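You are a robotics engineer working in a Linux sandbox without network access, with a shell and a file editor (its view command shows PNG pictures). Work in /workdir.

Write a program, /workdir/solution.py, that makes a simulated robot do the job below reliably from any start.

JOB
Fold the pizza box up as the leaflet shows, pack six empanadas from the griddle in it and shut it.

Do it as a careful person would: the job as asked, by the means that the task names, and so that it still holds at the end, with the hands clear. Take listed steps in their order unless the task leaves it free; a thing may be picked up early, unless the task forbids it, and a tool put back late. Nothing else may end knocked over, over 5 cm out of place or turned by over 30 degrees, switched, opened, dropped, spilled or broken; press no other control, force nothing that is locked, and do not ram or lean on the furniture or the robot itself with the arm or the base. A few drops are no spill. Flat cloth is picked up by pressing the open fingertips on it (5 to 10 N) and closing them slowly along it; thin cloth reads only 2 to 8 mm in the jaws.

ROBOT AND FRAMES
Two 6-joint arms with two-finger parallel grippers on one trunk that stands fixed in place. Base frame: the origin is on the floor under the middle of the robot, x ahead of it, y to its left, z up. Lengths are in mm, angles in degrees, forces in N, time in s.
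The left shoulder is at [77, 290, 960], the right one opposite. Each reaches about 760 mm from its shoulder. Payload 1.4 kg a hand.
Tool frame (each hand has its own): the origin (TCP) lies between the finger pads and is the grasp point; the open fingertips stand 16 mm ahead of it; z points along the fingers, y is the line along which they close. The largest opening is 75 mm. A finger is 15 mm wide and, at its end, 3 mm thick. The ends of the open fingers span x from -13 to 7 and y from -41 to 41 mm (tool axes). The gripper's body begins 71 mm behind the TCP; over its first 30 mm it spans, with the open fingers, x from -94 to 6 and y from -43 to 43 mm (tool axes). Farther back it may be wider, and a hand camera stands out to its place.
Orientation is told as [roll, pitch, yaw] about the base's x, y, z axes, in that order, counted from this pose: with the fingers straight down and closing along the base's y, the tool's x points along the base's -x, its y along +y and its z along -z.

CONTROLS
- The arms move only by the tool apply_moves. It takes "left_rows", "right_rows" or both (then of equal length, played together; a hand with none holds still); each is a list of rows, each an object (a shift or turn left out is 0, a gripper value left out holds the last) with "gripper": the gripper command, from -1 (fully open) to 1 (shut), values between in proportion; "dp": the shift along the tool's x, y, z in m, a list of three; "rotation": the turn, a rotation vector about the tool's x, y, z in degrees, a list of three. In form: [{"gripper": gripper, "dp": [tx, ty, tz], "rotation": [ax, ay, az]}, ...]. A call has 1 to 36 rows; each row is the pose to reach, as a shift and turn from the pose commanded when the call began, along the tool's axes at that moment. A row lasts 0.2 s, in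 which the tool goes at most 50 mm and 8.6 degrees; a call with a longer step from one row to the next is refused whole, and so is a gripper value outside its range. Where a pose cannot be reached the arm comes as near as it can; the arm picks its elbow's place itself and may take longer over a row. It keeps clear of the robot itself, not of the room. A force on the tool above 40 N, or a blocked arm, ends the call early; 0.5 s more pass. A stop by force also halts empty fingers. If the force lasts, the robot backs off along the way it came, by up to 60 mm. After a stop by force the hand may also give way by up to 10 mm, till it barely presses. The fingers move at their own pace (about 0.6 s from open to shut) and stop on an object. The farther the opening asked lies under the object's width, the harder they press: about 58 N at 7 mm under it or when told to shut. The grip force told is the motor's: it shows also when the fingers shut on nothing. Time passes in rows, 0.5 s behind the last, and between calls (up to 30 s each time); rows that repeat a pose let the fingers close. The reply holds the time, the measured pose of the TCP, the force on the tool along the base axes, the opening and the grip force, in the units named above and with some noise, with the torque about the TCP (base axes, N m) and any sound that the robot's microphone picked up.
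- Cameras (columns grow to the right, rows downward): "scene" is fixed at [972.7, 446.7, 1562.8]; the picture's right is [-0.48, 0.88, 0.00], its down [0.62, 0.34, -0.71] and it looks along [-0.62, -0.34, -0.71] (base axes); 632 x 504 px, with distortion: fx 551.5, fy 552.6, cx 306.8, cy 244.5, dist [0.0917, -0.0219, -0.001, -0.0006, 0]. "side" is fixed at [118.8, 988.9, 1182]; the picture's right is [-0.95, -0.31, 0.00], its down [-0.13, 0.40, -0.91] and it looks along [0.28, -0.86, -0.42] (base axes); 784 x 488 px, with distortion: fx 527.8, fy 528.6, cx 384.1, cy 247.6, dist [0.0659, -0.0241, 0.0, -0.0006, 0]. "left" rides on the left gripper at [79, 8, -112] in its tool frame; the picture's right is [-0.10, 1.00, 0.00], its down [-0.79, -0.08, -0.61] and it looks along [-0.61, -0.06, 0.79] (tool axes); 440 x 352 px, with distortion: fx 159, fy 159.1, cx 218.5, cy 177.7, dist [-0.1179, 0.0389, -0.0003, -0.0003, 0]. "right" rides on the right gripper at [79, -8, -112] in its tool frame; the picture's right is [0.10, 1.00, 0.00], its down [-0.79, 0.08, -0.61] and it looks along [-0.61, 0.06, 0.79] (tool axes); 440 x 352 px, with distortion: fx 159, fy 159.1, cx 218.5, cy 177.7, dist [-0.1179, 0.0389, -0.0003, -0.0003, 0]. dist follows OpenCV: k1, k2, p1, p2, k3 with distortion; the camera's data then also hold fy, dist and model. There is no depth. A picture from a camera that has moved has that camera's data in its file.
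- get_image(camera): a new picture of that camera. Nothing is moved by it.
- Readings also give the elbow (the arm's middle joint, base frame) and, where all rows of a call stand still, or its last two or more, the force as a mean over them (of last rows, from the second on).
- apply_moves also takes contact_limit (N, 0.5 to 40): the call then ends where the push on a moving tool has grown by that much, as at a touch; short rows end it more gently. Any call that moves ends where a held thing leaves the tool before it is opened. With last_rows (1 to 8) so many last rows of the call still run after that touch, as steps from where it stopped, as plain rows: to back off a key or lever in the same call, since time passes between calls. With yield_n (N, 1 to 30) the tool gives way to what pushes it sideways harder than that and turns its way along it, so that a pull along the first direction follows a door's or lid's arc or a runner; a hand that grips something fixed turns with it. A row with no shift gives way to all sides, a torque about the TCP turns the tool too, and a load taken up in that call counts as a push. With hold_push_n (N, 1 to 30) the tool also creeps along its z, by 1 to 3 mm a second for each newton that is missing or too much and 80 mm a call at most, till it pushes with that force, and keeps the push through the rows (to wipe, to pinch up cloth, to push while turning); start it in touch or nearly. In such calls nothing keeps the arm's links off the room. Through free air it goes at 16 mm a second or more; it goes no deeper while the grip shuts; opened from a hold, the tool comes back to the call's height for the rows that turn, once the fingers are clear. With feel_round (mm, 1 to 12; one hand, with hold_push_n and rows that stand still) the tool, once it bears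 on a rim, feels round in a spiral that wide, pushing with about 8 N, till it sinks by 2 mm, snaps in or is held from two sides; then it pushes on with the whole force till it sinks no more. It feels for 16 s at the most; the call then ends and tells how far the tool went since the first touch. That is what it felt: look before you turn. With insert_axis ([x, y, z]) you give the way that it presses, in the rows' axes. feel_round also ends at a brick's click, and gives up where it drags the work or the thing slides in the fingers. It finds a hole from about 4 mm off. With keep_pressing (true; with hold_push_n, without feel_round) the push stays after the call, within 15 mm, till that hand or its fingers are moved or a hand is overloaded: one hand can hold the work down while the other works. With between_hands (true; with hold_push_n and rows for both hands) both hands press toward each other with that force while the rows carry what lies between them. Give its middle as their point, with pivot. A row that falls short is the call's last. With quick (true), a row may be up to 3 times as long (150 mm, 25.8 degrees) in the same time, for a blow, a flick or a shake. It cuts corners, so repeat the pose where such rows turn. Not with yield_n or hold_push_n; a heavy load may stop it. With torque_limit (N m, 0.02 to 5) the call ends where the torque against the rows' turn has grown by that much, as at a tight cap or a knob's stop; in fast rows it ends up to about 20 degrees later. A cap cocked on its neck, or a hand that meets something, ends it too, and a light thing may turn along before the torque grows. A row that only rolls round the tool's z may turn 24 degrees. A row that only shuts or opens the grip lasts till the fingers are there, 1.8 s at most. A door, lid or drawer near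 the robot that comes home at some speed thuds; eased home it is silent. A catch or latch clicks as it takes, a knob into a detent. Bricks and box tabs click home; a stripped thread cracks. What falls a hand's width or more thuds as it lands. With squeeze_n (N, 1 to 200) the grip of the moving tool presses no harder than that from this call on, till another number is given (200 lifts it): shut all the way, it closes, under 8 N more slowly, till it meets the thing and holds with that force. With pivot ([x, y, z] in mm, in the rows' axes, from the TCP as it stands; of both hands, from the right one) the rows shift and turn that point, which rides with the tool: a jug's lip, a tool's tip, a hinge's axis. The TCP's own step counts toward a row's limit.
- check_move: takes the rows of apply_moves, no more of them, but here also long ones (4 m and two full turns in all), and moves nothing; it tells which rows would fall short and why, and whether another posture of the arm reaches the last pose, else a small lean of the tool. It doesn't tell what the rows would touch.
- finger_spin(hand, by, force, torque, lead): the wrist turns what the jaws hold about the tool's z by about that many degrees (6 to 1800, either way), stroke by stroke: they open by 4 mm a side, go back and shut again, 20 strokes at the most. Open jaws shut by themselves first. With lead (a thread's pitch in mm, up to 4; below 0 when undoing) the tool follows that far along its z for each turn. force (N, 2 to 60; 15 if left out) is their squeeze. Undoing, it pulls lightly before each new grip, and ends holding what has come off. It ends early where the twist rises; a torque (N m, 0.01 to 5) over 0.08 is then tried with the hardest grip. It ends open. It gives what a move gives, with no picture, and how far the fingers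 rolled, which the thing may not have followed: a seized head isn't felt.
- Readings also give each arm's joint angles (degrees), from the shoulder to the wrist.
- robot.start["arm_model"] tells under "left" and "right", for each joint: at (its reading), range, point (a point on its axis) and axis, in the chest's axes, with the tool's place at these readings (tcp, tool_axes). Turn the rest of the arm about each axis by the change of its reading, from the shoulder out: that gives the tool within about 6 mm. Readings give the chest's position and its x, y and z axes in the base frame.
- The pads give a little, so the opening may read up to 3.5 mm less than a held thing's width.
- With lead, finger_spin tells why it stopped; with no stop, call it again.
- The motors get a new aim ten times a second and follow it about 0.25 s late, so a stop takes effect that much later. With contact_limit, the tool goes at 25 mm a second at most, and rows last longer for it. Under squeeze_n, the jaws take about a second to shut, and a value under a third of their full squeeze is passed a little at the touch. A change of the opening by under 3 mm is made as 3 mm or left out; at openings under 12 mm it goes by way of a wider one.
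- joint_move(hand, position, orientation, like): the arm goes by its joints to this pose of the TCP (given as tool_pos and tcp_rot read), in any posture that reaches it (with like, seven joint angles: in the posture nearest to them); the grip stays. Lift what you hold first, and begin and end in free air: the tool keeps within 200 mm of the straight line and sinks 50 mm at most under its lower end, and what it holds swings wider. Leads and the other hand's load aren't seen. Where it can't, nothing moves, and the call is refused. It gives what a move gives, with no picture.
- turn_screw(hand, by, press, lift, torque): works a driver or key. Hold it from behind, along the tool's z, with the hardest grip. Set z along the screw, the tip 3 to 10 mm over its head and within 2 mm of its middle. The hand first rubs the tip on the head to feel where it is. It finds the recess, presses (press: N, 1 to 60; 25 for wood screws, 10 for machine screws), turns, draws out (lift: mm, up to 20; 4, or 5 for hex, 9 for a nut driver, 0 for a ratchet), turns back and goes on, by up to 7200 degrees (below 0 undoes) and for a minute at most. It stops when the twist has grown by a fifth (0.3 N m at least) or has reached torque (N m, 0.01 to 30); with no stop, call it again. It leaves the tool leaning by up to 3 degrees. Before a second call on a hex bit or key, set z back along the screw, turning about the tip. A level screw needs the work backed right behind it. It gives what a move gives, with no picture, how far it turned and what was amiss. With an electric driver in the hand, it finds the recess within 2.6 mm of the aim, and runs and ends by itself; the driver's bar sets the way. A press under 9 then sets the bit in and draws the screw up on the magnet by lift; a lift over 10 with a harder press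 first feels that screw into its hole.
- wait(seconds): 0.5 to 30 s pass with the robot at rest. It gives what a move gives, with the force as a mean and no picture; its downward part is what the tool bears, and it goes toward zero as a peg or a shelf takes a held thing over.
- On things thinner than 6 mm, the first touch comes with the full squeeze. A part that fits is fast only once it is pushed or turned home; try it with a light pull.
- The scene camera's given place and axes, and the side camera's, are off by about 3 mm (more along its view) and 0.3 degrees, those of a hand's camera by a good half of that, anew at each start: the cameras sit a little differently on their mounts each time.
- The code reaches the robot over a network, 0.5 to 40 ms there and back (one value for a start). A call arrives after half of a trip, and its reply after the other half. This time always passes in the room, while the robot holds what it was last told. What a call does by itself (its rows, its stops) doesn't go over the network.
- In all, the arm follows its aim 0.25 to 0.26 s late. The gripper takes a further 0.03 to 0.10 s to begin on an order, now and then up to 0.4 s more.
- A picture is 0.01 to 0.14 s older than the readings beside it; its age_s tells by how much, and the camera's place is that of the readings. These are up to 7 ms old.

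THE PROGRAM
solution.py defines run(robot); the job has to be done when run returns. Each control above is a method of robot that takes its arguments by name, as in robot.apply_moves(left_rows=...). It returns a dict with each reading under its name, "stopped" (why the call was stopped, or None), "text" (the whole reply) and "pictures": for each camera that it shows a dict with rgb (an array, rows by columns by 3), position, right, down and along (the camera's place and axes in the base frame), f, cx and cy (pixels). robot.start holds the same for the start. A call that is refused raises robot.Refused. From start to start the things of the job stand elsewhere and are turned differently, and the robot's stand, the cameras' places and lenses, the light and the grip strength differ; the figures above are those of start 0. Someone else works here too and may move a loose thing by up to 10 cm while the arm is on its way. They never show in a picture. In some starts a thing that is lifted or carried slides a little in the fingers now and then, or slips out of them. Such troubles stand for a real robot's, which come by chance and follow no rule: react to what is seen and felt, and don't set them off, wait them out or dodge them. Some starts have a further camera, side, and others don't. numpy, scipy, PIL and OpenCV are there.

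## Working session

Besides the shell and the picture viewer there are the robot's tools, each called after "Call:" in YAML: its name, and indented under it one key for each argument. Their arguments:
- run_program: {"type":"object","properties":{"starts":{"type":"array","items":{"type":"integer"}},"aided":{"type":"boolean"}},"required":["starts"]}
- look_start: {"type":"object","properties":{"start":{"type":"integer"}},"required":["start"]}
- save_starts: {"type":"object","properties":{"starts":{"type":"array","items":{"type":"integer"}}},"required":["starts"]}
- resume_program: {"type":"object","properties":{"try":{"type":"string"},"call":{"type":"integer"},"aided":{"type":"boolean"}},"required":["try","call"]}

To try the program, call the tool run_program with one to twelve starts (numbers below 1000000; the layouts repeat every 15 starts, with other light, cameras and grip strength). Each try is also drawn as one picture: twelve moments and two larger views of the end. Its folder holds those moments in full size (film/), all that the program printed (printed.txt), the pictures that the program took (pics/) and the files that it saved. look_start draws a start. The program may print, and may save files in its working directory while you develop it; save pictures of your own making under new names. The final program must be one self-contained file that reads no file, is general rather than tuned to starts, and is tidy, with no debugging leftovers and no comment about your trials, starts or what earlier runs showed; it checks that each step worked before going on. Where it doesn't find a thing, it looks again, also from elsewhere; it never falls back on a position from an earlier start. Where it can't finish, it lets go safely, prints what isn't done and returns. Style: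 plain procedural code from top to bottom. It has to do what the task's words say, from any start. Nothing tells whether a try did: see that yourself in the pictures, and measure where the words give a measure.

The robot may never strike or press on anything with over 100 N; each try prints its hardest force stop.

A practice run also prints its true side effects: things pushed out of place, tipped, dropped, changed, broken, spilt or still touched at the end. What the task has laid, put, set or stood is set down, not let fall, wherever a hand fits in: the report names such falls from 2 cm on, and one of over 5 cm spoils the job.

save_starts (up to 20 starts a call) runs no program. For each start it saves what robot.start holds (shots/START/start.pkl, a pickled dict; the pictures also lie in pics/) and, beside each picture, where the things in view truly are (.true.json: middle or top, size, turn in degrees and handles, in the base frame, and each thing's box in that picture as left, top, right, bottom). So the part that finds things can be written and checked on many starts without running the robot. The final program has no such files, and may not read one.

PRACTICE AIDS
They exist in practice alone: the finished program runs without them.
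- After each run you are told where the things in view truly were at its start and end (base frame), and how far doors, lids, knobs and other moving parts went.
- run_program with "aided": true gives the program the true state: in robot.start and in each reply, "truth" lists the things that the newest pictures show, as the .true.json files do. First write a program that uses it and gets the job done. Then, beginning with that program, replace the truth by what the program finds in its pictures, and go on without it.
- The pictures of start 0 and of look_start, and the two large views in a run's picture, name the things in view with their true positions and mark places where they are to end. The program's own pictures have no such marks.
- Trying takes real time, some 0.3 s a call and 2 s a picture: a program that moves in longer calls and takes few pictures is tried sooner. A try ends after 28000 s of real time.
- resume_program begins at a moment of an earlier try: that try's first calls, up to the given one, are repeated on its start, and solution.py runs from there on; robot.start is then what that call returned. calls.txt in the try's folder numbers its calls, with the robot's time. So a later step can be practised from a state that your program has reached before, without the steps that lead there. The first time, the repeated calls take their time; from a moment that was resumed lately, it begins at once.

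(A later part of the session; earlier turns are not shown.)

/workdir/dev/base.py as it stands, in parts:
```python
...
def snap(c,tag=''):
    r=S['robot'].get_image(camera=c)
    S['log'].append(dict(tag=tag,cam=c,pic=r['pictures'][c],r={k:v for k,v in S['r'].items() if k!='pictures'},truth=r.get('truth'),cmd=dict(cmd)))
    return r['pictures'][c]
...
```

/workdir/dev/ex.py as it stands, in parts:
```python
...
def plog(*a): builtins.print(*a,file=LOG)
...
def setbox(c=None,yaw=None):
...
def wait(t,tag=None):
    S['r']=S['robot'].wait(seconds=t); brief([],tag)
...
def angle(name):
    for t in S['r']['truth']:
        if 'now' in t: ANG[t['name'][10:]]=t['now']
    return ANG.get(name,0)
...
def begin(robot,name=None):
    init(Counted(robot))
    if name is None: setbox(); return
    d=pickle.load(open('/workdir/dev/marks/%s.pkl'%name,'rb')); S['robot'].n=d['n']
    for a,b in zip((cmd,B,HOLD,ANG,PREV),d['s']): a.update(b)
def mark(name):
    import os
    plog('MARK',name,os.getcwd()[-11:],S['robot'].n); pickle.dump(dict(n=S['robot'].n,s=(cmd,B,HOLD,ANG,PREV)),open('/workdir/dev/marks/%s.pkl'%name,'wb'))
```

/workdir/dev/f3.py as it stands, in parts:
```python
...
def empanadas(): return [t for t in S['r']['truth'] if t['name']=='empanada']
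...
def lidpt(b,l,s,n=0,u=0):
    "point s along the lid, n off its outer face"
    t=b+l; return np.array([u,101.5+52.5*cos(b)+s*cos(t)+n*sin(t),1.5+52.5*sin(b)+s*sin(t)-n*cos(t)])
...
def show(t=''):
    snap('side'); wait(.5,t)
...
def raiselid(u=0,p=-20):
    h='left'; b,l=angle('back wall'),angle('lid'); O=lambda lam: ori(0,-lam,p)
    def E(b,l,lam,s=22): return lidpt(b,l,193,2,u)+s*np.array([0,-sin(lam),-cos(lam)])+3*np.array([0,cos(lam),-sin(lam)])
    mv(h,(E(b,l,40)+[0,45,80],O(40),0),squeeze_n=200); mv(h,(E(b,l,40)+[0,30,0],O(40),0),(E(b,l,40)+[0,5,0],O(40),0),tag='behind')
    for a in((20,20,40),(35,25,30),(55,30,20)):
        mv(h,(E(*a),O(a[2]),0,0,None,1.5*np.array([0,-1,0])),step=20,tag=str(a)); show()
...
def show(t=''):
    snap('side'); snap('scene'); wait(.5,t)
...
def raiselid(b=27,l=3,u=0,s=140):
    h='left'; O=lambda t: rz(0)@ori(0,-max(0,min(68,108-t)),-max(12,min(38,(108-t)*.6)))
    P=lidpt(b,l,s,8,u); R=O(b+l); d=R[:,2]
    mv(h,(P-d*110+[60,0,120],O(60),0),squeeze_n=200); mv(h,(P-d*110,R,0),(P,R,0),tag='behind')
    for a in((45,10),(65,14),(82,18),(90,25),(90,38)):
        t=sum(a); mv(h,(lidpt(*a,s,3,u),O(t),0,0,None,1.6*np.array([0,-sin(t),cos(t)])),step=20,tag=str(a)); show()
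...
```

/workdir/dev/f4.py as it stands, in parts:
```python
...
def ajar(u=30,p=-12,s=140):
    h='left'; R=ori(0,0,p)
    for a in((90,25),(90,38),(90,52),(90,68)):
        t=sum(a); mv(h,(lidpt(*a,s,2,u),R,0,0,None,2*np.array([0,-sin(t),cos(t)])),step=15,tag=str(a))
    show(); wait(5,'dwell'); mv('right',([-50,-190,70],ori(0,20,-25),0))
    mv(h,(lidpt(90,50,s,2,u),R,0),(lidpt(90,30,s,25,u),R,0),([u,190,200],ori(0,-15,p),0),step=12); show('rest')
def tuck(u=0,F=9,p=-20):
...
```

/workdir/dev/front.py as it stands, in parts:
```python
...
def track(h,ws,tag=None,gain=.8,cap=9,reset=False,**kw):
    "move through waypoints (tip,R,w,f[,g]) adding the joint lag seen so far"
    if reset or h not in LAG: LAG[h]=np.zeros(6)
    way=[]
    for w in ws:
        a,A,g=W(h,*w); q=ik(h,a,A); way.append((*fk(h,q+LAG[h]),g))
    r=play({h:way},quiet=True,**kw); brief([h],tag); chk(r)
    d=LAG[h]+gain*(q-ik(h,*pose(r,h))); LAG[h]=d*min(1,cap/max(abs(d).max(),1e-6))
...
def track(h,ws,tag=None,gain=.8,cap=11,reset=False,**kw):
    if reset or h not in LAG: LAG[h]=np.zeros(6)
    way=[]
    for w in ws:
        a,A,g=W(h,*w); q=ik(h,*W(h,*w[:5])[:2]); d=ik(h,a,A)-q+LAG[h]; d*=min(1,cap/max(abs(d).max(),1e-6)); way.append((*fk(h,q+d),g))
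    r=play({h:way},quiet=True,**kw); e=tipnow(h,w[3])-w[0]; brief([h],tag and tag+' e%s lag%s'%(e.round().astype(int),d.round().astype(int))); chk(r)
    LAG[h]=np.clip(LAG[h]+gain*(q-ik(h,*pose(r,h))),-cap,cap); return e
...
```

View /workdir/runs/088_start6/film.png

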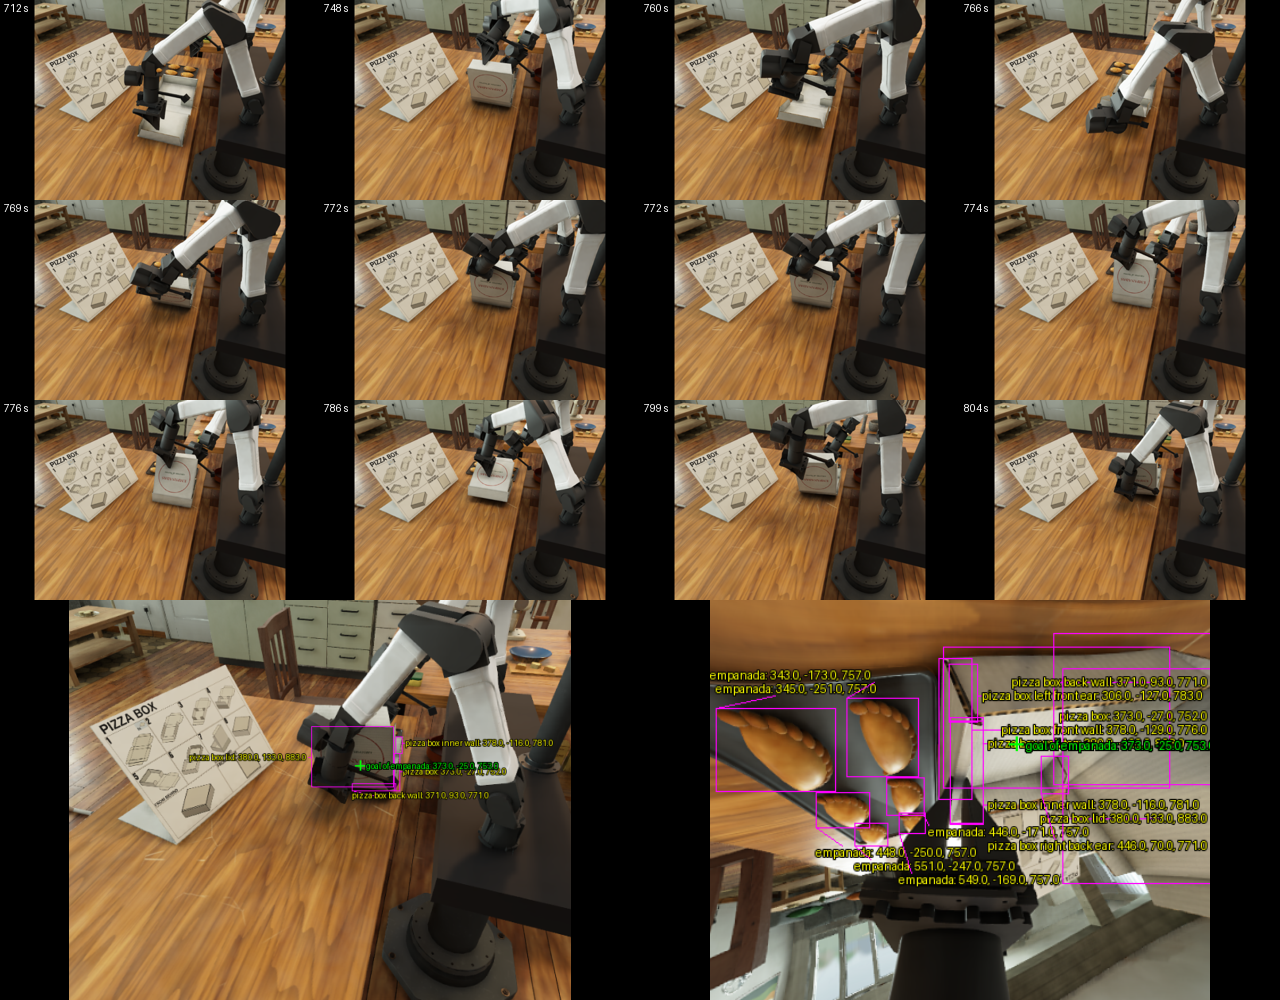

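```bash
cd /workdir; cat >> dev/f4.py <<'EOF'
def pack1(e,uv,p=-30,sq=3,w=39.5):
    h='right'; yaw=np.degrees(np.arctan2(B['R'][1,0],B['R'][0,0])); c=(np.array(e['centre'])-B['c'])@B['R']; a=(e['yaw']-yaw+90)%180-90
    R=ori(a,0,p); o=rz(a)@[4,0,0]; P=np.array([c[0],c[1],7.])+o; wf=lambda: (S['r'][h+'_gripper_width'],S['r'][h+'_grasp_force'])
    mv(h,(P+[0,0,70],R,60),squeeze_n=sq); mv(h,(P,R,60),step=15)
    for w in(39.5,34,28):
        mv(h,(P,R,w)); F=wf()
        if F[1]>1: break
    mv(h,(P+[0,0,66],R,w),step=20); plog(F,wf())
    R=ori(0,0,p); P=np.array([uv[0]+4,uv[1],7.])
    mv(h,(P+[0,0,66],R,w)); mv(h,(P,R,w),step=12); mv(h,*[(P,R,54)]*3,(P+[0,0,80],R,54),step=15)
def packall():
    mv('left',([0,330,200],ori(0),75)); show()
    E=sorted(empanadas(),key=lambda e:(-round(e['centre'][1]/40),e['centre'][0])); plog(len(E))
    for (x,y),uv in zip(((359,-125),(462,-127),(565,-129),(358,-203),(460,-205),(563,-207)),((-43,52),(43,52),(43,2),(-43,2),(-43,-48),(43,-48))):
        mv('right',((np.array([x,y,840])-B['c'])@B['R'],ori(0,0,-30),60)); snap('right'); wait(.5)
        pack1(min(empanadas(),key=lambda e:np.hypot(e['centre'][0]-x,e['centre'][1]-y)),uv)
    show('packed'); setbox()
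def stopfront(u=0):
    h='right'; R=ori(0,30,-25); mv(h,([u,-125,100],R,0),squeeze_n=200); mv(h,([u,-118,20],R,0),([u,-104,20],R,0),step=15,tag='stop')
def liftlid(top=75,u=10,p=-25,T=0):
    h='left'; lf=angle('lid flap')
    def P(t):
        b,l=t*.85,t*.15; return lidpt(b,l,192,0,u)+20*np.array([0,cos(t+lf),sin(t+lf)])
    O=lambda t: ori(0,min(lf-90+t,58),p)
    mv(h,(P(0)-O(0)[:,2]*70,O(0),40),squeeze_n=25); mv(h,(P(0),O(0),40),*[(P(0),O(0),3,0,1)]*5,tag='grip')
    ts=np.linspace(0,top,13); way=[(P(t),O(t),3,0,1,1.2*np.array([0,-sin(t),cos(t)])+T*min(1,t/15)*np.array([0,cos(t),sin(t)])) for t in ts]
    for k in(1,5,9): mv(h,*way[k:k+4],tag='%d'%ts[k+3],step=25); show()
    wait(5,'dwell')
    mv(h,*[w[:5] for w in way[11:4:-1]],tag='back'); a=way[5]
    mv(h,*[(a[0],a[1],50)]*3,(a[0]-a[1][:,2]*50,a[1],50),(a[0]+[0,0,80],O(0),50),step=20); show('rest')
EOF
cat > solution.py <<'EOF'
import sys,time; sys.path.insert(0,'/workdir/dev')
from f4 import *
def run(robot):
    begin(robot,'springy')
    packall(); mark('packed2')
    stopfront(); liftlid(top=100,T=-1); mark('lifted')
EOF
```

```text
(no output)
```

Call:
resume_program:
  try: "088_start6"
  call: 404
  aided: true

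```text
start 6: the program crashed; ended at 849 s after 81 calls; force stops 0; side effects: wj box front is still touched; wj box flap is still touched; picture: runs/089_start6/film.png
truly, at the start (base frame, mm): pizza box middle [408.0, 156.0, 741.0], turned 8.0 degrees; empanada middle [358.0, -203.0, 757.0], turned -6.0 degrees; pizza box inside top [408.0, 158.0, 743.0], turned 8.0 degrees; empanada middle [460.0, -205.0, 757.0], turned 5.0 degrees; empanada middle [359.0, -125.0, 757.0], turned 3.0 degrees; empanada middle [563.0, -207.0, 757.0], turned -3.0 degrees; empanada middle [462.0, -127.0, 757.0], turned -4.0 degrees; empanada middle [565.0, -129.0, 757.0], turned 4.0 degrees; pizza box left side middle [283.0, 138.0, 741.0], turned to 0.0 degrees (shut 90.0, open 0.0); pizza box left front ear middle [301.0, 12.0, 741.0], turned to -0.0 degrees (shut 90.0, open 0.0); pizza box front wall middle [427.0, 30.0, 741.0], turned to -0.0 degrees (shut 90.0, open 0.0); pizza box wall top middle [431.0, 2.0, 741.0], turned to -0.0 degrees (shut 90.0, open 0.0); pizza box inner wall middle [435.0, -27.0, 741.0], turned to 0.0 degrees (shut 90.0, open 0.0); pizza box left back ear middle [265.0, 263.0, 741.0], turned to 0.0 degrees (shut 90.0, open 0.0); pizza box back wall middle [390.0, 282.0, 741.0], turned to -0.0 degrees (shut 90.0, open 0.0); griddle middle [461.0, -168.0, 745.0], turned -91.0 degrees
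truly, at the end (base frame, mm): pizza box middle [390.0, 61.0, 741.0], turned 1.0 degrees; empanada middle [343.0, 117.0, 756.0], turned 1.0 degrees; empanada middle [430.0, 118.0, 756.0], turned -1.0 degrees; empanada middle [432.0, 68.0, 756.0], turned 1.0 degrees; empanada middle [344.0, 67.0, 756.0], turned 0.0 degrees; empanada middle [347.0, 14.0, 756.0], turned 1.0 degrees; empanada middle [431.0, 15.0, 756.0], turned 1.0 degrees; pizza box front wall middle [393.0, -41.0, 767.0], turned to 89.4 degrees (shut 90.0, open 0.0); pizza box lid flap middle [386.0, 254.0, 979.0], turned to 55.0 degrees (shut 90.0, open 0.0); pizza box inner wall middle [392.0, -33.0, 768.0], turned to 90.3 degrees (shut 90.0, open 0.0); pizza box wall top middle [393.0, -37.0, 793.0], turned to 88.9 degrees (shut 90.0, open 0.0); pizza box lid middle [386.0, 229.0, 872.0], turned to 13.0 degrees (shut 90.0, open 0.0); griddle middle [461.0, -168.0, 745.0], turned -91.0 degrees; pizza box right lid wing middle [483.0, 214.0, 883.0], turned to 92.1 degrees (shut 90.0, open 0.0); pizza box left side middle [289.0, 59.0, 767.0], turned to 89.6 degrees (shut 90.0, open 0.0); pizza box left lid wing middle [290.0, 210.0, 883.0], turned to 90.0 degrees (shut 90.0, open 0.0)
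truly, parts that move: pizza box left side turns from 90 (shut) to 0 (open) degrees: 0 at the start, 0 to 89.6 on the way, 89.6 at the end; pizza box left front ear turns from 90 (shut) to 0 (open) degrees: -0 at the start, -0 to -0 on the way, -0 at the end; pizza box front wall turns from 90 (shut) to 0 (open) degrees: -0 at the start, -0 to 89.4 on the way, 89.4 at the end; pizza box wall top turns from 90 (shut) to 0 (open) degrees: -0 at the start, -0 to 88.9 on the way, 88.9 at the end; pizza box inner wall turns from 90 (shut) to 0 (open) degrees: 0 at the start, 0 to 90.3 on the way, 90.3 at the end; pizza box left back ear turns from 90 (shut) to 0 (open) degrees: 0 at the start, 0 to 95.1 on the way, 92.4 at the end; pizza box back wall turns from 90 (shut) to 0 (open) degrees: -0 at the start, -0 to -0 on the way, 0 at the end; pizza box lid flap turns from 90 (shut) to 0 (open) degrees: 98.2 at the start, 31.5 to 98.3 on the way, 55 at the end
Traceback (most recent call last):
  File "solution.py", line 6, in run
    stopfront(); liftlid(top=100,T=-1); mark('lifted')
                 ~~~~~~~^^^^^^^^^^^^^^
  File "/workdir/dev/f4.py", line 63, in liftlid
    for k in(1,5,9): mv(h,*way[k:k+4],tag='%d'%ts[k+3],step=25); show()
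                     ~~^^^^^^^^^^^^^^^^^^^^^^^^^^^^^^^^^^^^^^^^
  File "/workdir/dev/ex.py", line 46, in mv
    r=play({h:[W(h,*w) for w in ws]},quiet=True,**kw); brief([h],tag); chk(r); return r
               ~^^^^^^
  File "/workdir/dev/ex.py", line 35, in W
    if margin(h,a,A)<0: plog('MARGIN',h,np.round(tip),ik(h,a,A)); raise Far()
                                                                  ^^^^^^^^^^^
ex.Far
```

```bash
cd /workdir; ./lg 50 220
```

```text
/workdir/runs/089_start6/
: 
6
(41.1, 2.4) (41.1, 1.9)
(40.3, 4.0) (40.3, 4.2)
   (left the tool, row 0)
(39.4, 10.3) (38.9, 8.7)
(41.4, 1.9) (41.4, 2.0)
(40.3, 4.2) (40.3, 4.3)
   (left the tool, row 0)
(39.2, 8.9) (39.2, 8.9)
packed: LBE=92
MARK packed2 /089_start6 473
stop: r [  -2 -106   20] F[ 4  2 -2] w0/30.4 box=391,61,741/1/0
grip: l [ 11 356  20] F[-4 -5  1] w2/25.4 
33: l [ 10 305 148] F[ 3 -1  4] w2/25.0 box=390,61,742/1/0 LID=14
: box=390,61,741/1/0
66: l [ 11 191 238] F[ 0 -1 -1] w2/24.8 lid flap=55
: LID=13
MARGIN left [ 10. 126. 255.] [ 39.1  34.3  67.5  93.1 144.2  35.1]
```

```bash
cd /workdir; sed -i 's/O=lambda t: ori(0,min(lf-90+t,58),p)/O=lambda t: ori(0,min(lf-90+t,42),p)/' dev/f4.py; cat > solution.py <<'EOF'
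import sys,time; sys.path.insert(0,'/workdir/dev')
from f4 import *
def run(robot):
    begin(robot,'packed2')
    stopfront(); liftlid(top=85,T=-1,p=-28); mark('lifted')
    raiselid(b=20,u=5); ajar(u=5); mark('ajar')
    tuck()
EOF
```

```text
(no output)
```

Call:
resume_program:
  try: "089_start6"
  call: 473
  aided: true

```text
start 6: the program crashed; ended at 906 s after 58 calls; force stops 0; side effects: wj box lid is still touched; wj empanada5 was dropped, not set down; empanada was let fall 5 cm into its place; picture: runs/090_start6/film.png
truly, at the start (base frame, mm): pizza box middle [408.0, 156.0, 741.0], turned 8.0 degrees; empanada middle [358.0, -203.0, 757.0], turned -6.0 degrees; pizza box inside top [408.0, 158.0, 743.0], turned 8.0 degrees; empanada middle [460.0, -205.0, 757.0], turned 5.0 degrees; empanada middle [359.0, -125.0, 757.0], turned 3.0 degrees; empanada middle [563.0, -207.0, 757.0], turned -3.0 degrees; empanada middle [462.0, -127.0, 757.0], turned -4.0 degrees; empanada middle [565.0, -129.0, 757.0], turned 4.0 degrees; pizza box left side middle [283.0, 138.0, 741.0], turned to 0.0 degrees (shut 90.0, open 0.0); pizza box left front ear middle [301.0, 12.0, 741.0], turned to -0.0 degrees (shut 90.0, open 0.0); pizza box front wall middle [427.0, 30.0, 741.0], turned to -0.0 degrees (shut 90.0, open 0.0); pizza box wall top middle [431.0, 2.0, 741.0], turned to -0.0 degrees (shut 90.0, open 0.0); pizza box inner wall middle [435.0, -27.0, 741.0], turned to 0.0 degrees (shut 90.0, open 0.0); pizza box left back ear middle [265.0, 263.0, 741.0], turned to 0.0 degrees (shut 90.0, open 0.0); pizza box back wall middle [390.0, 282.0, 741.0], turned to -0.0 degrees (shut 90.0, open 0.0); griddle middle [461.0, -168.0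, 745.0], turned -91.0 degrees
truly, at the end (base frame, mm): pizza box middle [388.0, 27.0, 741.0], turned 2.0 degrees; empanada middle [340.0, 75.0, 756.0], turned 2.0 degrees; pizza box inside top [388.0, 28.0, 743.0], turned 2.0 degrees; empanada middle [428.0, 78.0, 756.0], turned 2.0 degrees; empanada middle [428.0, 28.0, 756.0], turned 3.0 degrees; empanada middle [564.0, -208.0, 757.0], turned -3.0 degrees; empanada middle [358.0, -204.0, 757.0], turned -6.0 degrees; empanada middle [460.0, -206.0, 757.0], turned 5.0 degrees; pizza box back wall middle [383.0, 143.0, 763.0], turned to 55.8 degrees (shut 90.0, open 0.0); pizza box right back ear middle [458.0, 126.0, 767.0], turned to 95.0 degrees (shut 90.0, open 0.0); pizza box left back ear middle [311.0, 120.0, 767.0], turned to 92.7 degrees (shut 90.0, open 0.0); pizza box lid middle [383.0, 156.0, 880.0], turned to 34.6 degrees (shut 90.0, open 0.0); pizza box right lid wing middle [480.0, 140.0, 884.0], turned to 92.0 degrees (shut 90.0, open 0.0); pizza box left lid wing middle [287.0, 132.0, 884.0], turned to 90.0 degrees (shut 90.0, open 0.0); pizza box wall top middle [393.0, -72.0, 793.0], turned to 88.9 degrees (shut 90.0, open 0.0); pizza box right side middle [490.0, 31.0, 767.0], turned to 89.2 degrees (shut 90.0, open 0.0)
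truly, parts that move: pizza box left side turns from 90 (shut) to 0 (open) degrees: 0 at the start, 0 to 89.6 on the way, 89.6 at the end; pizza box left front ear turns from 90 (shut) to 0 (open) degrees: -0 at the start, -0 to 89.6 on the way, 89.6 at the end; pizza box front wall turns from 90 (shut) to 0 (open) degrees: -0 at the start, -0 to 89.4 on the way, 89.4 at the end; pizza box wall top turns from 90 (shut) to 0 (open) degrees: -0 at the start, -0 to 88.9 on the way, 88.9 at the end; pizza box inner wall turns from 90 (shut) to 0 (open) degrees: 0 at the start, 0 to 90.3 on the way, 90.3 at the end; pizza box left back ear turns from 90 (shut) to 0 (open) degrees: 0 at the start, 0 to 95.1 on the way, 92.7 at the end; pizza box back wall turns from 90 (shut) to 0 (open) degrees: -0 at the start, -0 to 90.6 on the way, 55.8 at the end; pizza box lid flap turns from 90 (shut) to 0 (open) degrees: 56.4 at the start, 29.7 to 67.8 on the way, 55.5 at the end
Traceback (most recent call last):
  File "solution.py", line 7, in run
    tuck()
    ~~~~^^
  File "/workdir/dev/f4.py", line 28, in tuck
    mv(h,([u,-150,240],O(-15),75,1),(lidpt(b,l,150,30,u),O(-20),75,1),squeeze_n=200,tag='over')
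    ~~^^^^^^^^^^^^^^^^^^^^^^^^^^^^^^^^^^^^^^^^^^^^^^^^^^^^^^^^^^^^^^^^^^^^^^^^^^^^^^^^^^^^^^^^^
  File "/workdir/dev/ex.py", line 46, in mv
    r=play({h:[W(h,*w) for w in ws]},quiet=True,**kw); brief([h],tag); chk(r); return r
               ~^^^^^^
  File "/workdir/dev/ex.py", line 35, in W
    if margin(h,a,A)<0: plog('MARGIN',h,np.round(tip),ik(h,a,A)); raise Far()
                                                                  ^^^^^^^^^^^
ex.Far
```

```bash
cd /workdir; ./lg 60 220 | grep -v '^: $'
```

```text
/workdir/runs/090_start6/
stop: r [  -6 -106  147] F[  37   25 -100] w0/43.8 
grip: l [ 11 356  20] F[-3 -5  1] w2/25.0 
28: l [ 13 313 133] F[-6 -1  1] w2/25.4 box=390,51,750/1/4 lid flap=59 LID=10
: box=390,50,750/1/4
56: l [ 11 231 219] F[-2  0 -1] w2/24.2 box=392,25,759/1/10 lid flap=68 LID=14
85: l [ 11 113 250] F[-4  5 -3] w2/24.9 box=392,26,742/2/0 lid flap=54 LID=12
dwell: LID=11
back: l [ 13 299 162] F[-7  1 -4] w2/24.5 box=391,61,741/1/0 lid flap=57 LID=1
rest: lid flap=58 LID=-1
MARK lifted /090_start6 495
behind: l [ 21 326  63] F[-3 -7  2] w0/28.1 
(25, 5, 55, 35): l [ 26 293 102] F[0 2 1] w0/27.5 LID=0
(45, 10, 48, 45): l [ 28 223 169] F[-2 -3  1] w0/27.4 LID=4
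(65, 14, 35, 55): l [  6 152 186] F[-1 -2  1] w0/27.7 box=388,51,741/2/0 LID=8
(82, 18, 20, 60): l [  5  86 192] F[ 4 -3  3] w0/27.7 box=389,27,741/3/0 LID=9
(90, 25, 8, 60): l [  7  45 181] F[-2 -2  0] w0/27.8 LID=10
(90, 25): l [  6  39 180] F[-2 -1 -1] w0/27.5 LID=14 BW=91
(90, 38): l [  7  17 165] F[-8  2 -4] w0/27.8 LID=24
(90, 52): l [  6  -9 142] F[-6  2 -3] w0/27.8 LID=41
(90, 68): l [  6 -20 126] F[ 0 -4 -9] w0/27.7 LID=53 lid flap=41 BW=88
: LID=60 lid flap=30 BW=83
dwell: 
rest: box=388,27,741/2/0 lid flap=56 LID=32 BW=44
MARK ajar /090_start6 530
stop: l [ -2 111  26] F[ 2 -3  1] w0/27.8 BW=56 RBE=95 LBE=93 LID=35
MARGIN right [  0. 205. 176.] [ 62.8  71.3  13.8 101.4 115.5  57.9]
```

```bash
cd /workdir; cat >> dev/f4.py <<'EOF'
def ajar(u=5,p=-15):
    h='left'; way=[]
    for b,l,s,lam in((90,25,140,8),(90,38,125,8),(90,48,100,20)):
        t=b+l; way.append((lidpt(b,l,s,2,u),ori(0,-lam,p),0,0,None,220/s*np.array([0,-sin(t),cos(t)])))
    mv(h,*way,step=12,tag='138'); show(); mv('right',([0,-190,50],ori(0,20,-25),0),([0,-190,200],ori(0,0,-20),75))
    mv(h,(lidpt(90,60,70,2,u),ori(0,-40,p),0,0,None,3*np.array([0,-.5,-.87])),step=10,tag='150'); show()
def tuck(u=0,F=9,p=-20):
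    h='right'; O=lambda r: ori(0,r,p); Q=lambda th,s,n=2: lidpt(90,90-th,s,n,u)
    mv(h,(Q(30,145)+[0,0,60],O(-5),75,1),(Q(30,145),O(-3),75,1),(Q(25,145),O(0),75,1,None,1.5*Z),squeeze_n=200,step=15,tag='over'); show()
    R=ori(0,-15,-12); mv('left',(Q(30,70,20),ori(0,-40,-15),0),([u,135,70],ori(0,-25,-12),0),([u,125,38],R,0),([u,108,38],R,0),step=12,tag='stop'); show()
    def front(th,d,gap=0): return Q(th,192,0)+[0,-1.5-gap,-d]
    wl=lambda F: ([u,106,38],R,0,0,None,[0,-F,0])
    for th,d,gap,f,r in((23,19,18,.4,2),(22,24,6,.8,3),(21,26,-1,1,4),(17,26,-1,1,5),(13,26,-1,1,6),(9,25,0,.9,6)):
        mv2([wl(F*f)],[(front(th,d,gap),O(r),75,-1,None,[0,F*f,-1.5])],step=6,tag='th%d'%th); show()
    mv2([wl(0)],[(front(9,25,8),O(6),75,-1)],step=6,tag='off'); mv(h,(front(9,25,8)+[0,0,60],O(0),75,-1)); show('rest')
    mv(h,(Q(9,172,25),O(0),0)); mv(h,(Q(9,172),O(0),0),(Q(4,172),O(0),0,0,None,3*Z),(Q(0,172),O(0),0,0,None,8*Z),step=6,tag='home'); show(); wait(5,'dwell')
    mv2([([u,160,150],R,0)],[(Q(0,172),O(0),0),(Q(0,172,100),O(0),0)],step=12); show('rest'); wait(20,'later')
def pack1(e,uv,p=-30,sq=9,w=0):
    h='right'; yaw=np.degrees(np.arctan2(B['R'][1,0],B['R'][0,0])); c=(np.array(e['centre'])-B['c'])@B['R']; a=(e['yaw']-yaw+90)%180-90
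    R=ori(a,0,p); o=rz(a)@[4,0,0]; P=np.array([c[0],c[1],7.])+o; wf=lambda: (S['r'][h+'_gripper_width'],S['r'][h+'_grasp_force'])
    mv(h,(P+[0,0,70],R,60),squeeze_n=200); mv(h,(P,R,60),step=15); w=36
    mv(h,(P,R,w)); F=wf()
    mv(h,(P+[0,0,66],R,w),step=20); plog(F,wf())
    R=ori(0,0,p); P=np.array([uv[0]+8,uv[1]-4,7.])
    mv(h,(P+[0,0,66],R,w)); mv(h,(P,R,w),step=12); mv(h,*[(P,R,54)]*3,(P+[0,0,80],R,54),step=15)
EOF
cat > solution.py <<'EOF'
import sys,time; sys.path.insert(0,'/workdir/dev')
from f4 import *
def run(robot):
    begin(robot,'springy')
    packall(); mark('packed2')
    stopfront(); liftlid(top=85,T=-1,p=-28); mark('lifted')
    raiselid(b=20,u=5); ajar(u=5); mark('ajar')
    tuck()
EOF
```

```text
(no output)
```

Call:
resume_program:
  try: "088_start6"
  call: 404
  aided: true

```text
start 6: the program crashed; ended at 919 s after 160 calls; force stops 0; side effects: wj empanada1 broken; wj box lid is still touched; wj box flap is still touched; wj empanada1 was dropped, not set down; empanada was let fall 5 cm into its place; picture: runs/091_start6/film.png
truly, at the start (base frame, mm): pizza box middle [408.0, 156.0, 741.0], turned 8.0 degrees; empanada middle [358.0, -203.0, 757.0], turned -6.0 degrees; pizza box inside top [408.0, 158.0, 743.0], turned 8.0 degrees; empanada middle [460.0, -205.0, 757.0], turned 5.0 degrees; empanada middle [359.0, -125.0, 757.0], turned 3.0 degrees; empanada middle [563.0, -207.0, 757.0], turned -3.0 degrees; empanada middle [462.0, -127.0, 757.0], turned -4.0 degrees; empanada middle [565.0, -129.0, 757.0], turned 4.0 degrees; pizza box left side middle [283.0, 138.0, 741.0], turned to 0.0 degrees (shut 90.0, open 0.0); pizza box left front ear middle [301.0, 12.0, 741.0], turned to -0.0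 degrees (shut 90.0, open 0.0); pizza box front wall middle [427.0, 30.0, 741.0], turned to -0.0 degrees (shut 90.0, open 0.0); pizza box wall top middle [431.0, 2.0, 741.0], turned to -0.0 degrees (shut 90.0, open 0.0); pizza box inner wall middle [435.0, -27.0, 741.0], turned to 0.0 degrees (shut 90.0, open 0.0); pizza box left back ear middle [265.0, 263.0, 741.0], turned to 0.0 degrees (shut 90.0, open 0.0); pizza box back wall middle [390.0, 282.0, 741.0], turned to -0.0 degrees (shut 90.0, open 0.0); griddle middle [461.0, -168.0, 745.0], turned -91.0 degrees
truly, at the end (base frame, mm): pizza box middle [407.0, 15.0, 741.0], turned 6.0 degrees; empanada middle [352.0, -141.0, 757.0], turned 5.0 degrees; empanada middle [444.0, 74.0, 756.0], turned 5.0 degrees; empanada middle [451.0, 27.0, 756.0], turned 7.0 degrees; empanada middle [362.0, 21.0, 756.0], turned 6.0 degrees; empanada middle [369.0, -35.0, 756.0], turned 5.0 degrees; empanada middle [455.0, -28.0, 756.0], turned 4.0 degrees; pizza box lid flap middle [401.0, 79.0, 932.0], turned to 172.0 degrees (shut 90.0, open 0.0); pizza box lid middle [397.0, 113.0, 864.0], turned to 71.4 degrees (shut 90.0, open 0.0); pizza box back wall middle [395.0, 134.0, 759.0], turned to 43.1 degrees (shut 90.0, open 0.0); pizza box left back ear middle [324.0, 105.0, 767.0], turned to 90.8 degrees (shut 90.0, open 0.0); pizza box right back ear middle [470.0, 119.0, 767.0], turned to 91.4 degrees (shut 90.0, open 0.0); pizza box left lid wing middle [302.0, 83.0, 859.0], turned to 89.7 degrees (shut 90.0, open 0.0); pizza box right lid wing middle [495.0, 103.0, 859.0], turned to 90.9 degrees (shut 90.0, open 0.0); pizza box left side middle [306.0, 4.0, 767.0], turned to 89.6 degrees (shut 90.0, open 0.0); pizza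 box right side middle [508.0, 25.0, 767.0], turned to 89.2 degrees (shut 90.0, open 0.0)
truly, parts that move: pizza box left side turns from 90 (shut) to 0 (open) degrees: 0 at the start, 0 to 89.6 on the way, 89.6 at the end; pizza box left front ear turns from 90 (shut) to 0 (open) degrees: -0 at the start, -0 to -0 on the way, -0 at the end; pizza box front wall turns from 90 (shut) to 0 (open) degrees: -0 at the start, -0 to 89.4 on the way, 89.4 at the end; pizza box wall top turns from 90 (shut) to 0 (open) degrees: -0 at the start, -0 to 88.9 on the way, 88.9 at the end; pizza box inner wall turns from 90 (shut) to 0 (open) degrees: 0 at the start, 0 to 90.3 on the way, 90.3 at the end; pizza box left back ear turns from 90 (shut) to 0 (open) degrees: 0 at the start, 0 to 95.1 on the way, 90.8 at the end; pizza box back wall turns from 90 (shut) to 0 (open) degrees: -0 at the start, -0 to 90.6 on the way, 43.1 at the end; pizza box lid flap turns from 90 (shut) to 0 (open) degrees: 56.4 at the start, 47.9 to 172 on the way, 172 at the end
Traceback (most recent call last):
  File "solution.py", line 8, in run
    tuck()
    ~~~~^^
  File "/workdir/dev/f4.py", line 82, in tuck
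    mv(h,(Q(9,172,25),O(0),0)); mv(h,(Q(9,172),O(0),0),(Q(4,172),O(0),0,0,None,3*Z),(Q(0,172),O(0),0,0,None,8*Z),step=6,tag='home'); show(); wait(5,'dwell')
                                ~~^^^^^^^^^^^^^^^^^^^^^^^^^^^^^^^^^^^^^^^^^^^^^^^^^^^^^^^^^^^^^^^^^^^^^^^^^^^^^^^^^^^^^^^^^^^^^^^^^
  File "/workdir/dev/ex.py", line 46, in mv
    r=play({h:[W(h,*w) for w in ws]},quiet=True,**kw); brief([h],tag); chk(r); return r
                                                                       ~~~^^^
  File "/workdir/dev/ex.py", line 51, in chk
    if 'out of reach' in r['text'] or (r['stopped'] and 'left the tool' not in r['stopped']): raise Far()
                                                                                              ^^^^^^^^^^^
ex.Far
```

```bash
cd /workdir; ./lg 90 220 | grep -v '^: $'
```

```text
/workdir/runs/091_start6/
6
   (left the tool, row 3)
(37.8, 12.7) (35.4, 0.0)
(37.2, 10.1) (37.2, 9.7)
(36.5, 11.1) (36.5, 10.9)
(37.0, 11.4) (37.0, 10.6)
(37.8, 11.8) (37.8, 12.6)
(37.4, 13.6) (37.4, 13.2)
packed: box=391,58,741/2/0 LBE=93
MARK packed2 /091_start6 472
stop: r [  -2 -106   22] F[ 3  2 -4] w0/45.1 lid flap=57
grip: l [ 10 356  21] F[ 1  1 -1] w2/22.2 lid flap=56
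28: l [ 10 317 133] F[ 1 -1  2] w2/21.7 box=391,58,742/2/1 LID=13
56: l [ 10 230 219] F[ 2 -2  1] w2/21.8 box=391,58,742/2/0 lid flap=55 LID=14
: box=391,58,741/2/0
85: l [ 11 118 255] F[ 4 -8  2] w2/22.2 box=391,58,742/2/0 lid flap=48 LID=13
: box=391,58,741/2/0
dwell: LID=12
back: l [  8 301 163] F[ 4  1 -2] w2/22.2 box=391,60,742/2/0 lid flap=57 LID=0
rest: box=391,60,741/2/0
MARK lifted /091_start6 494
behind: l [ 21 328  64] F[ -3 -10   1] w0/44.6 LID=-1
(25, 5, 55, 35): l [ 25 295 102] F[-3 -7  1] w0/44.5 
(45, 10, 48, 45): l [ 26 223 169] F[ 0 -4  1] w0/44.7 LID=4
(65, 14, 35, 55): l [  5 152 186] F[ 2 -1  3] w0/44.1 box=390,59,741/2/0 LID=7
(82, 18, 20, 60): l [  4  86 193] F[ 6 -3  2] w0/44.6 lid flap=58 LID=8
(90, 25, 8, 60): l [  4  47 183] F[ 6 -6  3] w0/44.1 LID=23
138: l [  5  19 125] F[-5  4 -3] w0/44.6 LID=50 BW=91
150: l [ 6 37 94] F[-7  1 -4] w0/44.6 LID=60
MARK ajar /091_start6 525
over: r [   0 -105  114][  0 -30 113] F[-1 -2 -1] w75/0.0 lid flap=64 LID=67
stop: l [ -3 109  39] F[ 3 -2 -1] w0/44.0 
th23: l [ -1 100  41] F[ 1 -3 -1] w0/44.7 r [ -1 -82 112][ -2  -7 118] F[ 0  2 -2] w75/0.0 box=391,56,741/3/0 BW=90 lid flap=101 LID=64
th22: l [-2 95 42] F[ 2 -6  0] w0/44.2 r [  1 -71 108][  0   4 116] F[-2  4 -4] w75/0.3 box=392,52,741/3/0 lid flap=126 LID=63
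th21: l [-3 89 44] F[ 2 -7  0] w0/44.3 r [  5 -41 111][  2  33 125] F[ 0  4 -4] w75/0.2 box=394,45,741/5/0 LID=52 BW=88 lid flap=142
th17: l [-3 89 44] F[ 2 -6  0] w0/44.4 r [  5 -48  98][  3  25 114] F[-3  2 -5] w75/0.1 LID=57 lid flap=140
th13: l [-2 91 43] F[ 1 -7  0] w0/44.6 r [  5 -52  88][  3  22 104] F[-4  1 -6] w75/0.2 LID=63 BW=86 lid flap=138
th9: l [-3 93 43] F[ 1 -7 -1] w0/44.3 r [  6 -51  82][  3  21 101] F[-2  3 -9] w75/0.4 LID=66 BW=84 LBE=89 RBE=89
off: l [  0 103  40] F[-1  1 -1] w0/44.5 r [  8 -60  80][ 6 12 99] F[-1 -2 -6] w75/0.8 LID=64 BW=87
rest: box=395,26,741/3/0 lid flap=121 LID=47 BW=90 LBE=90 RBE=90
home: r [ 16  37 150][ 16  43 153] F[0 0 0] w7/51.2 GAP34 box=407,15,741/6/0 lid flap=172 LID=71 BW=43 LBE=91 RBE=91 RW=91 stopped in row 15 (right hand): the arm was blocked; the commanded pose is now the measured one
```

```bash
cd /workdir; cat >> dev/f4.py <<'EOF'
def tuck(u=0,F=3.5,p=-20):
    h='right'; O=lambda r: ori(0,r,p); Q=lambda th,s,n=2: lidpt(90,90-th,s,n,u)
    mv(h,(Q(30,145)+[0,0,60],O(-5),75,1),(Q(30,145),O(-3),75,1),(Q(25,145),O(0),75,1,None,1.5*Z),squeeze_n=200,step=15,tag='over'); show()
    R=ori(0,-15,-12); mv('left',(Q(30,70,20),ori(0,-40,-15),0),([u,135,70],ori(0,-25,-12),0),([u,125,38],R,0),([u,107,38],R,0,0,None,[0,-1.5,0]),step=12,tag='stop'); show(); setbox()
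    def front(th,d,gap=0): return Q(th,192,0)+[0,-1.5-gap,-d]
    for i,(th,d,gap,f,r) in enumerate(((22,22,14,.6,0),(20,23,4,.9,1),(17,23,1,1,3),(13,23,0,1,5),(9,23,1,.8,7),(7.5,21,2,.6,7))):
        track(h,[(front(th,d,gap),O(r),75,-1,None,[0,F*f,-2.5*f])],step=6,tag='th%d'%th,reset=i==0,gain=.6); show()
    mv(h,(front(8,21,6),O(7),75,-1),step=6,tag='off'); mv(h,(front(8,21,8)+[0,0,60],O(0),75,-1)); mv('left',([u,140,38],R,0),([u,180,150],R,0)); show('rest')
    mv(h,(Q(9,172,25),O(0),0)); mv(h,(Q(9,172),O(0),0),(Q(4,172),O(0),0,0,None,3*Z),(Q(0,172),O(0),0,0,None,8*Z),step=6,tag='home'); show(); wait(5,'dwell')
    mv(h,(Q(0,172),O(0),0),(Q(0,172,100),O(0),0),step=12); show('rest'); wait(20,'later')
EOF
cat > solution.py <<'EOF'
import sys,time; sys.path.insert(0,'/workdir/dev')
from f4 import *
def run(robot):
    begin(robot,'springy')
    packall(); mark('packed2')
    stopfront(); liftlid(top=85,T=-1,p=-28); mark('lifted')
    raiselid(b=20,u=5); ajar(u=5); mark('ajar')
    tuck()
EOF
```

```text
(no output)
```

Call:
resume_program:
  try: "088_start6"
  call: 404
  aided: true

```text
start 6: the program ran to its end; ended at 949 s after 171 calls; force stops 0; side effects: wj empanada3 broken; wj empanada4 broken; wj box flap is still touched; picture: runs/092_start6/film.png
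truly, at the start (base frame, mm): pizza box middle [408.0, 156.0, 741.0], turned 8.0 degrees; empanada middle [358.0, -203.0, 757.0], turned -6.0 degrees; pizza box inside top [408.0, 158.0, 743.0], turned 8.0 degrees; empanada middle [460.0, -205.0, 757.0], turned 5.0 degrees; empanada middle [359.0, -125.0, 757.0], turned 3.0 degrees; empanada middle [563.0, -207.0, 757.0], turned -3.0 degrees; empanada middle [462.0, -127.0, 757.0], turned -4.0 degrees; empanada middle [565.0, -129.0, 757.0], turned 4.0 degrees; pizza box left side middle [283.0, 138.0, 741.0], turned to 0.0 degrees (shut 90.0, open 0.0); pizza box left front ear middle [301.0, 12.0, 741.0], turned to -0.0 degrees (shut 90.0, open 0.0); pizza box front wall middle [427.0, 30.0, 741.0], turned to -0.0 degrees (shut 90.0, open 0.0); pizza box wall top middle [431.0, 2.0, 741.0], turned to -0.0 degrees (shut 90.0, open 0.0); pizza box inner wall middle [435.0, -27.0, 741.0], turned to 0.0 degrees (shut 90.0, open 0.0); pizza box left back ear middle [265.0, 263.0, 741.0], turned to 0.0 degrees (shut 90.0, open 0.0); pizza box back wall middle [390.0, 282.0, 741.0], turned to -0.0 degrees (shut 90.0, open 0.0); griddle middle [461.0, -168.0, 745.0], turned -91.0 degrees
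truly, at the end (base frame, mm): pizza box middle [392.0, 72.0, 741.0], turned 2.0 degrees; empanada middle [348.0, 123.0, 756.0], turned 2.0 degrees; empanada middle [440.0, 80.0, 756.0], turned 3.0 degrees; empanada middle [350.0, 76.0, 756.0], turned 4.0 degrees; empanada middle [352.0, 18.0, 756.0], turned 2.0 degrees; empanada middle [436.0, 22.0, 756.0], turned 1.0 degrees; empanada middle [462.0, -129.0, 757.0], turned -3.0 degrees; pizza box lid flap middle [395.0, -13.0, 883.0], turned to 27.3 degrees (shut 90.0, open 0.0); pizza box wall top middle [395.0, -27.0, 793.0], turned to 88.9 degrees (shut 90.0, open 0.0); pizza box lid middle [391.0, 93.0, 838.0], turned to 67.7 degrees (shut 90.0, open 0.0); pizza box inner wall middle [395.0, -23.0, 768.0], turned to 90.3 degrees (shut 90.0, open 0.0); pizza box front wall middle [395.0, -30.0, 767.0], turned to 89.4 degrees (shut 90.0, open 0.0); pizza box back wall middle [389.0, 176.0, 767.0], turned to 84.2 degrees (shut 90.0, open 0.0); pizza box left lid wing middle [295.0, 78.0, 822.0], turned to 89.5 degrees (shut 90.0, open 0.0); pizza box right front ear middle [468.0, -24.0, 767.0], turned to 89.6 degrees (shut 90.0, open 0.0); pizza box right lid wing middle [488.0, 84.0, 822.0], turned to 91.2 degrees (shut 90.0, open 0.0)
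truly, parts that move: pizza box left side turns from 90 (shut) to 0 (open) degrees: 0 at the start, 0 to 89.6 on the way, 89.6 at the end; pizza box left front ear turns from 90 (shut) to 0 (open) degrees: -0 at the start, -0 to -0 on the way, -0 at the end; pizza box front wall turns from 90 (shut) to 0 (open) degrees: -0 at the start, -0 to 89.5 on the way, 89.4 at the end; pizza box wall top turns from 90 (shut) to 0 (open) degrees: -0 at the start, -0 to 88.9 on the way, 88.9 at the end; pizza box inner wall turns from 90 (shut) to 0 (open) degrees: 0 at the start, 0 to 90.3 on the way, 90.3 at the end; pizza box left back ear turns from 90 (shut) to 0 (open) degrees: 0 at the start, 0 to 95.1 on the way, 89.5 at the end; pizza box back wall turns from 90 (shut) to 0 (open) degrees: -0 at the start, -0 to 90.6 on the way, 84.2 at the end; pizza box lid flap turns from 90 (shut) to 0 (open) degrees: 56.4 at the start, -0.6 to 107 on the way, 27.3 at the end
```

```bash
cd /workdir; ./lg 90 220 | grep -v '^: $' | sed -n '1,12p;/^138/,$p'
```

```text
/workdir/runs/092_start6/
6
(37.2, 13.5) (37.2, 12.9)
   (left the tool, row 0)
(36.1, 0.0) (36.1, 0.0)
(37.6, 9.6) (37.6, 9.7)
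(37.4, 10.1) (37.4, 10.9)
   (left the tool, row 0)
(36.1, 6.3) (36.1, 6.2)
(37.4, 13.6) (37.4, 13.5)
packed: box=391,58,741/2/0
MARK packed2 /092_start6 473
138: l [  8  21 126] F[-7  2 -3] w0/42.2 LID=49 BW=91
150: l [ 6 36 95] F[ 2  1 -4] w0/42.6 LID=59
: LID=60
MARK ajar /092_start6 526
over: r [  -1 -105  115][ -1 -30 114] F[ 1 -2 -1] w75/0.1 lid flap=64 LID=67
stop: l [ -2 103  40] F[ 3 -2 -1] w0/42.4 box=391,58,741/1/0
th22 e[-2  5  1] lag[ 1  0  0 -2 -2  1]: r [ -2 -87 105][ -3 -12 106] F[ 0  1 -2] w75/0.1 BW=90 lid flap=91 LID=68
th20 e[-2  5  0] lag[ 1  1  0 -3 -2  1]: r [ -2 -79  97][ -2  -4 100] F[ 0  2 -3] w75/0.1 BW=88 lid flap=106 LID=72
: box=392,58,741/1/0
th17 e[-2  5  0] lag[ 1  1  0 -3 -2  1]: r [ -2 -80  87][-2 -5 91] F[-6 -5 -5] w75/0.0 BW=86 lid flap=107 LID=78 LBE=91 RBE=90
: lid flap=106
th13 e[-2  4 -1] lag[ 0  0  0 -3 -1  1]: r [ -2 -83  73][-2 -8 81] F[-4 -3 -3] w75/0.8 box=392,59,741/1/0 BW=87 lid flap=107 LID=82 LBE=89 RBE=89
th9 e[-1  6  3] lag[ 0  0  1 -2  0  0]: r [ -1 -85  64][ -1 -10  75] F[-4 -4 -4] w75/0.5 LID=85
th7 e[0 6 4] lag[ 0  0  1 -1  1  0]: r [  0 -86  63][  0 -12  74] F[-2 -2 -4] w75/0.1 box=392,59,741/2/0
off: r [  0 -87  63][  0 -13  74] F[-1 -3 -1] w75/0.0 
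rest: lid flap=76 LID=69 RW=91 BW=88
home: r [ -1 -72  60] F[ -1  -1 -10] w0/39.4 box=392,72,741/2/0 lid flap=1 FW=90 LID=90
: lid flap=0 BW=89
dwell: lid flap=-1
rest: lid flap=27 LID=68 FW=89 BW=84 LBE=90
later: 
```

```bash
cd /workdir; python3 - <<'EOF'
s=open('dev/f4.py').read()
i=s.rindex("    mv(h,(front(8,21,6)")
s=s[:i]+'''    mv(h,(Q(7,150),O(3),75,1,None,[0,-1.5,-2]),step=8,tag='off'); show()
    mv(h,(Q(4,165),O(0),75,1,None,[0,-1,-3]),(Q(0,170),O(0),75,1,None,8*Z),step=6,tag='home'); show(); wait(5,'dwell')
    mv('left',([u,140,38],R,0),([u,180,150],R,0))
    mv(h,(Q(0,170),O(0),75,1),(Q(0,170,100),O(0),75,1),step=12); show('rest'); wait(20,'later')
'''
open('dev/f4.py','w').write(s)
EOF
```

```text
(no output)
```

Call:
resume_program:
  try: "088_start6"
  call: 404
  aided: true

```text
start 6: the program ran to its end; ended at 946 s after 169 calls; force stops 0; side effects: wj empanada2 broken; wj empanada3 broken; wj empanada6 broken; picture: runs/093_start6/film.png
truly, at the start (base frame, mm): pizza box middle [408.0, 156.0, 741.0], turned 8.0 degrees; empanada middle [358.0, -203.0, 757.0], turned -6.0 degrees; pizza box inside top [408.0, 158.0, 743.0], turned 8.0 degrees; empanada middle [460.0, -205.0, 757.0], turned 5.0 degrees; empanada middle [359.0, -125.0, 757.0], turned 3.0 degrees; empanada middle [563.0, -207.0, 757.0], turned -3.0 degrees; empanada middle [462.0, -127.0, 757.0], turned -4.0 degrees; empanada middle [565.0, -129.0, 757.0], turned 4.0 degrees; pizza box left side middle [283.0, 138.0, 741.0], turned to 0.0 degrees (shut 90.0, open 0.0); pizza box left front ear middle [301.0, 12.0, 741.0], turned to -0.0 degrees (shut 90.0, open 0.0); pizza box front wall middle [427.0, 30.0, 741.0], turned to -0.0 degrees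 (shut 90.0, open 0.0); pizza box wall top middle [431.0, 2.0, 741.0], turned to -0.0 degrees (shut 90.0, open 0.0); pizza box inner wall middle [435.0, -27.0, 741.0], turned to 0.0 degrees (shut 90.0, open 0.0); pizza box left back ear middle [265.0, 263.0, 741.0], turned to 0.0 degrees (shut 90.0, open 0.0); pizza box back wall middle [390.0, 282.0, 741.0], turned to -0.0 degrees (shut 90.0, open 0.0); griddle middle [461.0, -168.0, 745.0], turned -91.0 degrees
truly, at the end (base frame, mm): pizza box middle [390.0, 54.0, 741.0], turned 2.0 degrees; pizza box inside top [390.0, 56.0, 743.0], turned 2.0 degrees; empanada middle [437.0, 62.0, 756.0], turned 2.0 degrees; empanada middle [434.0, 7.0, 756.0], turned 1.0 degrees; empanada middle [358.0, -201.0, 757.0], turned -6.0 degrees; pizza box wall top middle [394.0, -44.0, 793.0], turned to 88.9 degrees (shut 90.0, open 0.0); pizza box inner wall middle [394.0, -41.0, 768.0], turned to 90.3 degrees (shut 90.0, open 0.0); pizza box front wall middle [394.0, -48.0, 767.0], turned to 89.4 degrees (shut 90.0, open 0.0); pizza box lid flap middle [394.0, -37.0, 765.0], turned to 88.4 degrees (shut 90.0, open 0.0); pizza box left front ear middle [322.0, -47.0, 767.0], turned to 89.6 degrees (shut 90.0, open 0.0); pizza box lid middle [390.0, 59.0, 789.0], turned to 91.8 degrees (shut 90.0, open 0.0); pizza box right front ear middle [466.0, -42.0, 767.0], turned to 89.6 degrees (shut 90.0, open 0.0); pizza box back wall middle [386.0, 156.0, 767.0], turned to 90.1 degrees (shut 90.0, open 0.0); pizza box left back ear middle [314.0, 149.0, 767.0], turned to 90.1 degrees (shut 90.0, open 0.0); pizza box right back ear middle [460.0, 155.0, 767.0], turned to 89.7 degrees (shut 90.0, open 0.0); pizza box left lid wing middle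 [293.0, 53.0, 769.0], turned to 89.6 degrees (shut 90.0, open 0.0)
truly, parts that move: pizza box left side turns from 90 (shut) to 0 (open) degrees: 0 at the start, 0 to 89.6 on the way, 89.6 at the end; pizza box left front ear turns from 90 (shut) to 0 (open) degrees: -0 at the start, -0 to 89.6 on the way, 89.6 at the end; pizza box front wall turns from 90 (shut) to 0 (open) degrees: -0 at the start, -0 to 89.4 on the way, 89.4 at the end; pizza box wall top turns from 90 (shut) to 0 (open) degrees: -0 at the start, -0 to 88.9 on the way, 88.9 at the end; pizza box inner wall turns from 90 (shut) to 0 (open) degrees: 0 at the start, 0 to 90.3 on the way, 90.3 at the end; pizza box left back ear turns from 90 (shut) to 0 (open) degrees: 0 at the start, 0 to 95.1 on the way, 90.1 at the end; pizza box back wall turns from 90 (shut) to 0 (open) degrees: -0 at the start, -0 to 90.6 on the way, 90.1 at the end; pizza box lid flap turns from 90 (shut) to 0 (open) degrees: 56.4 at the start, 47.5 to 107.6 on the way, 88.4 at the end
```

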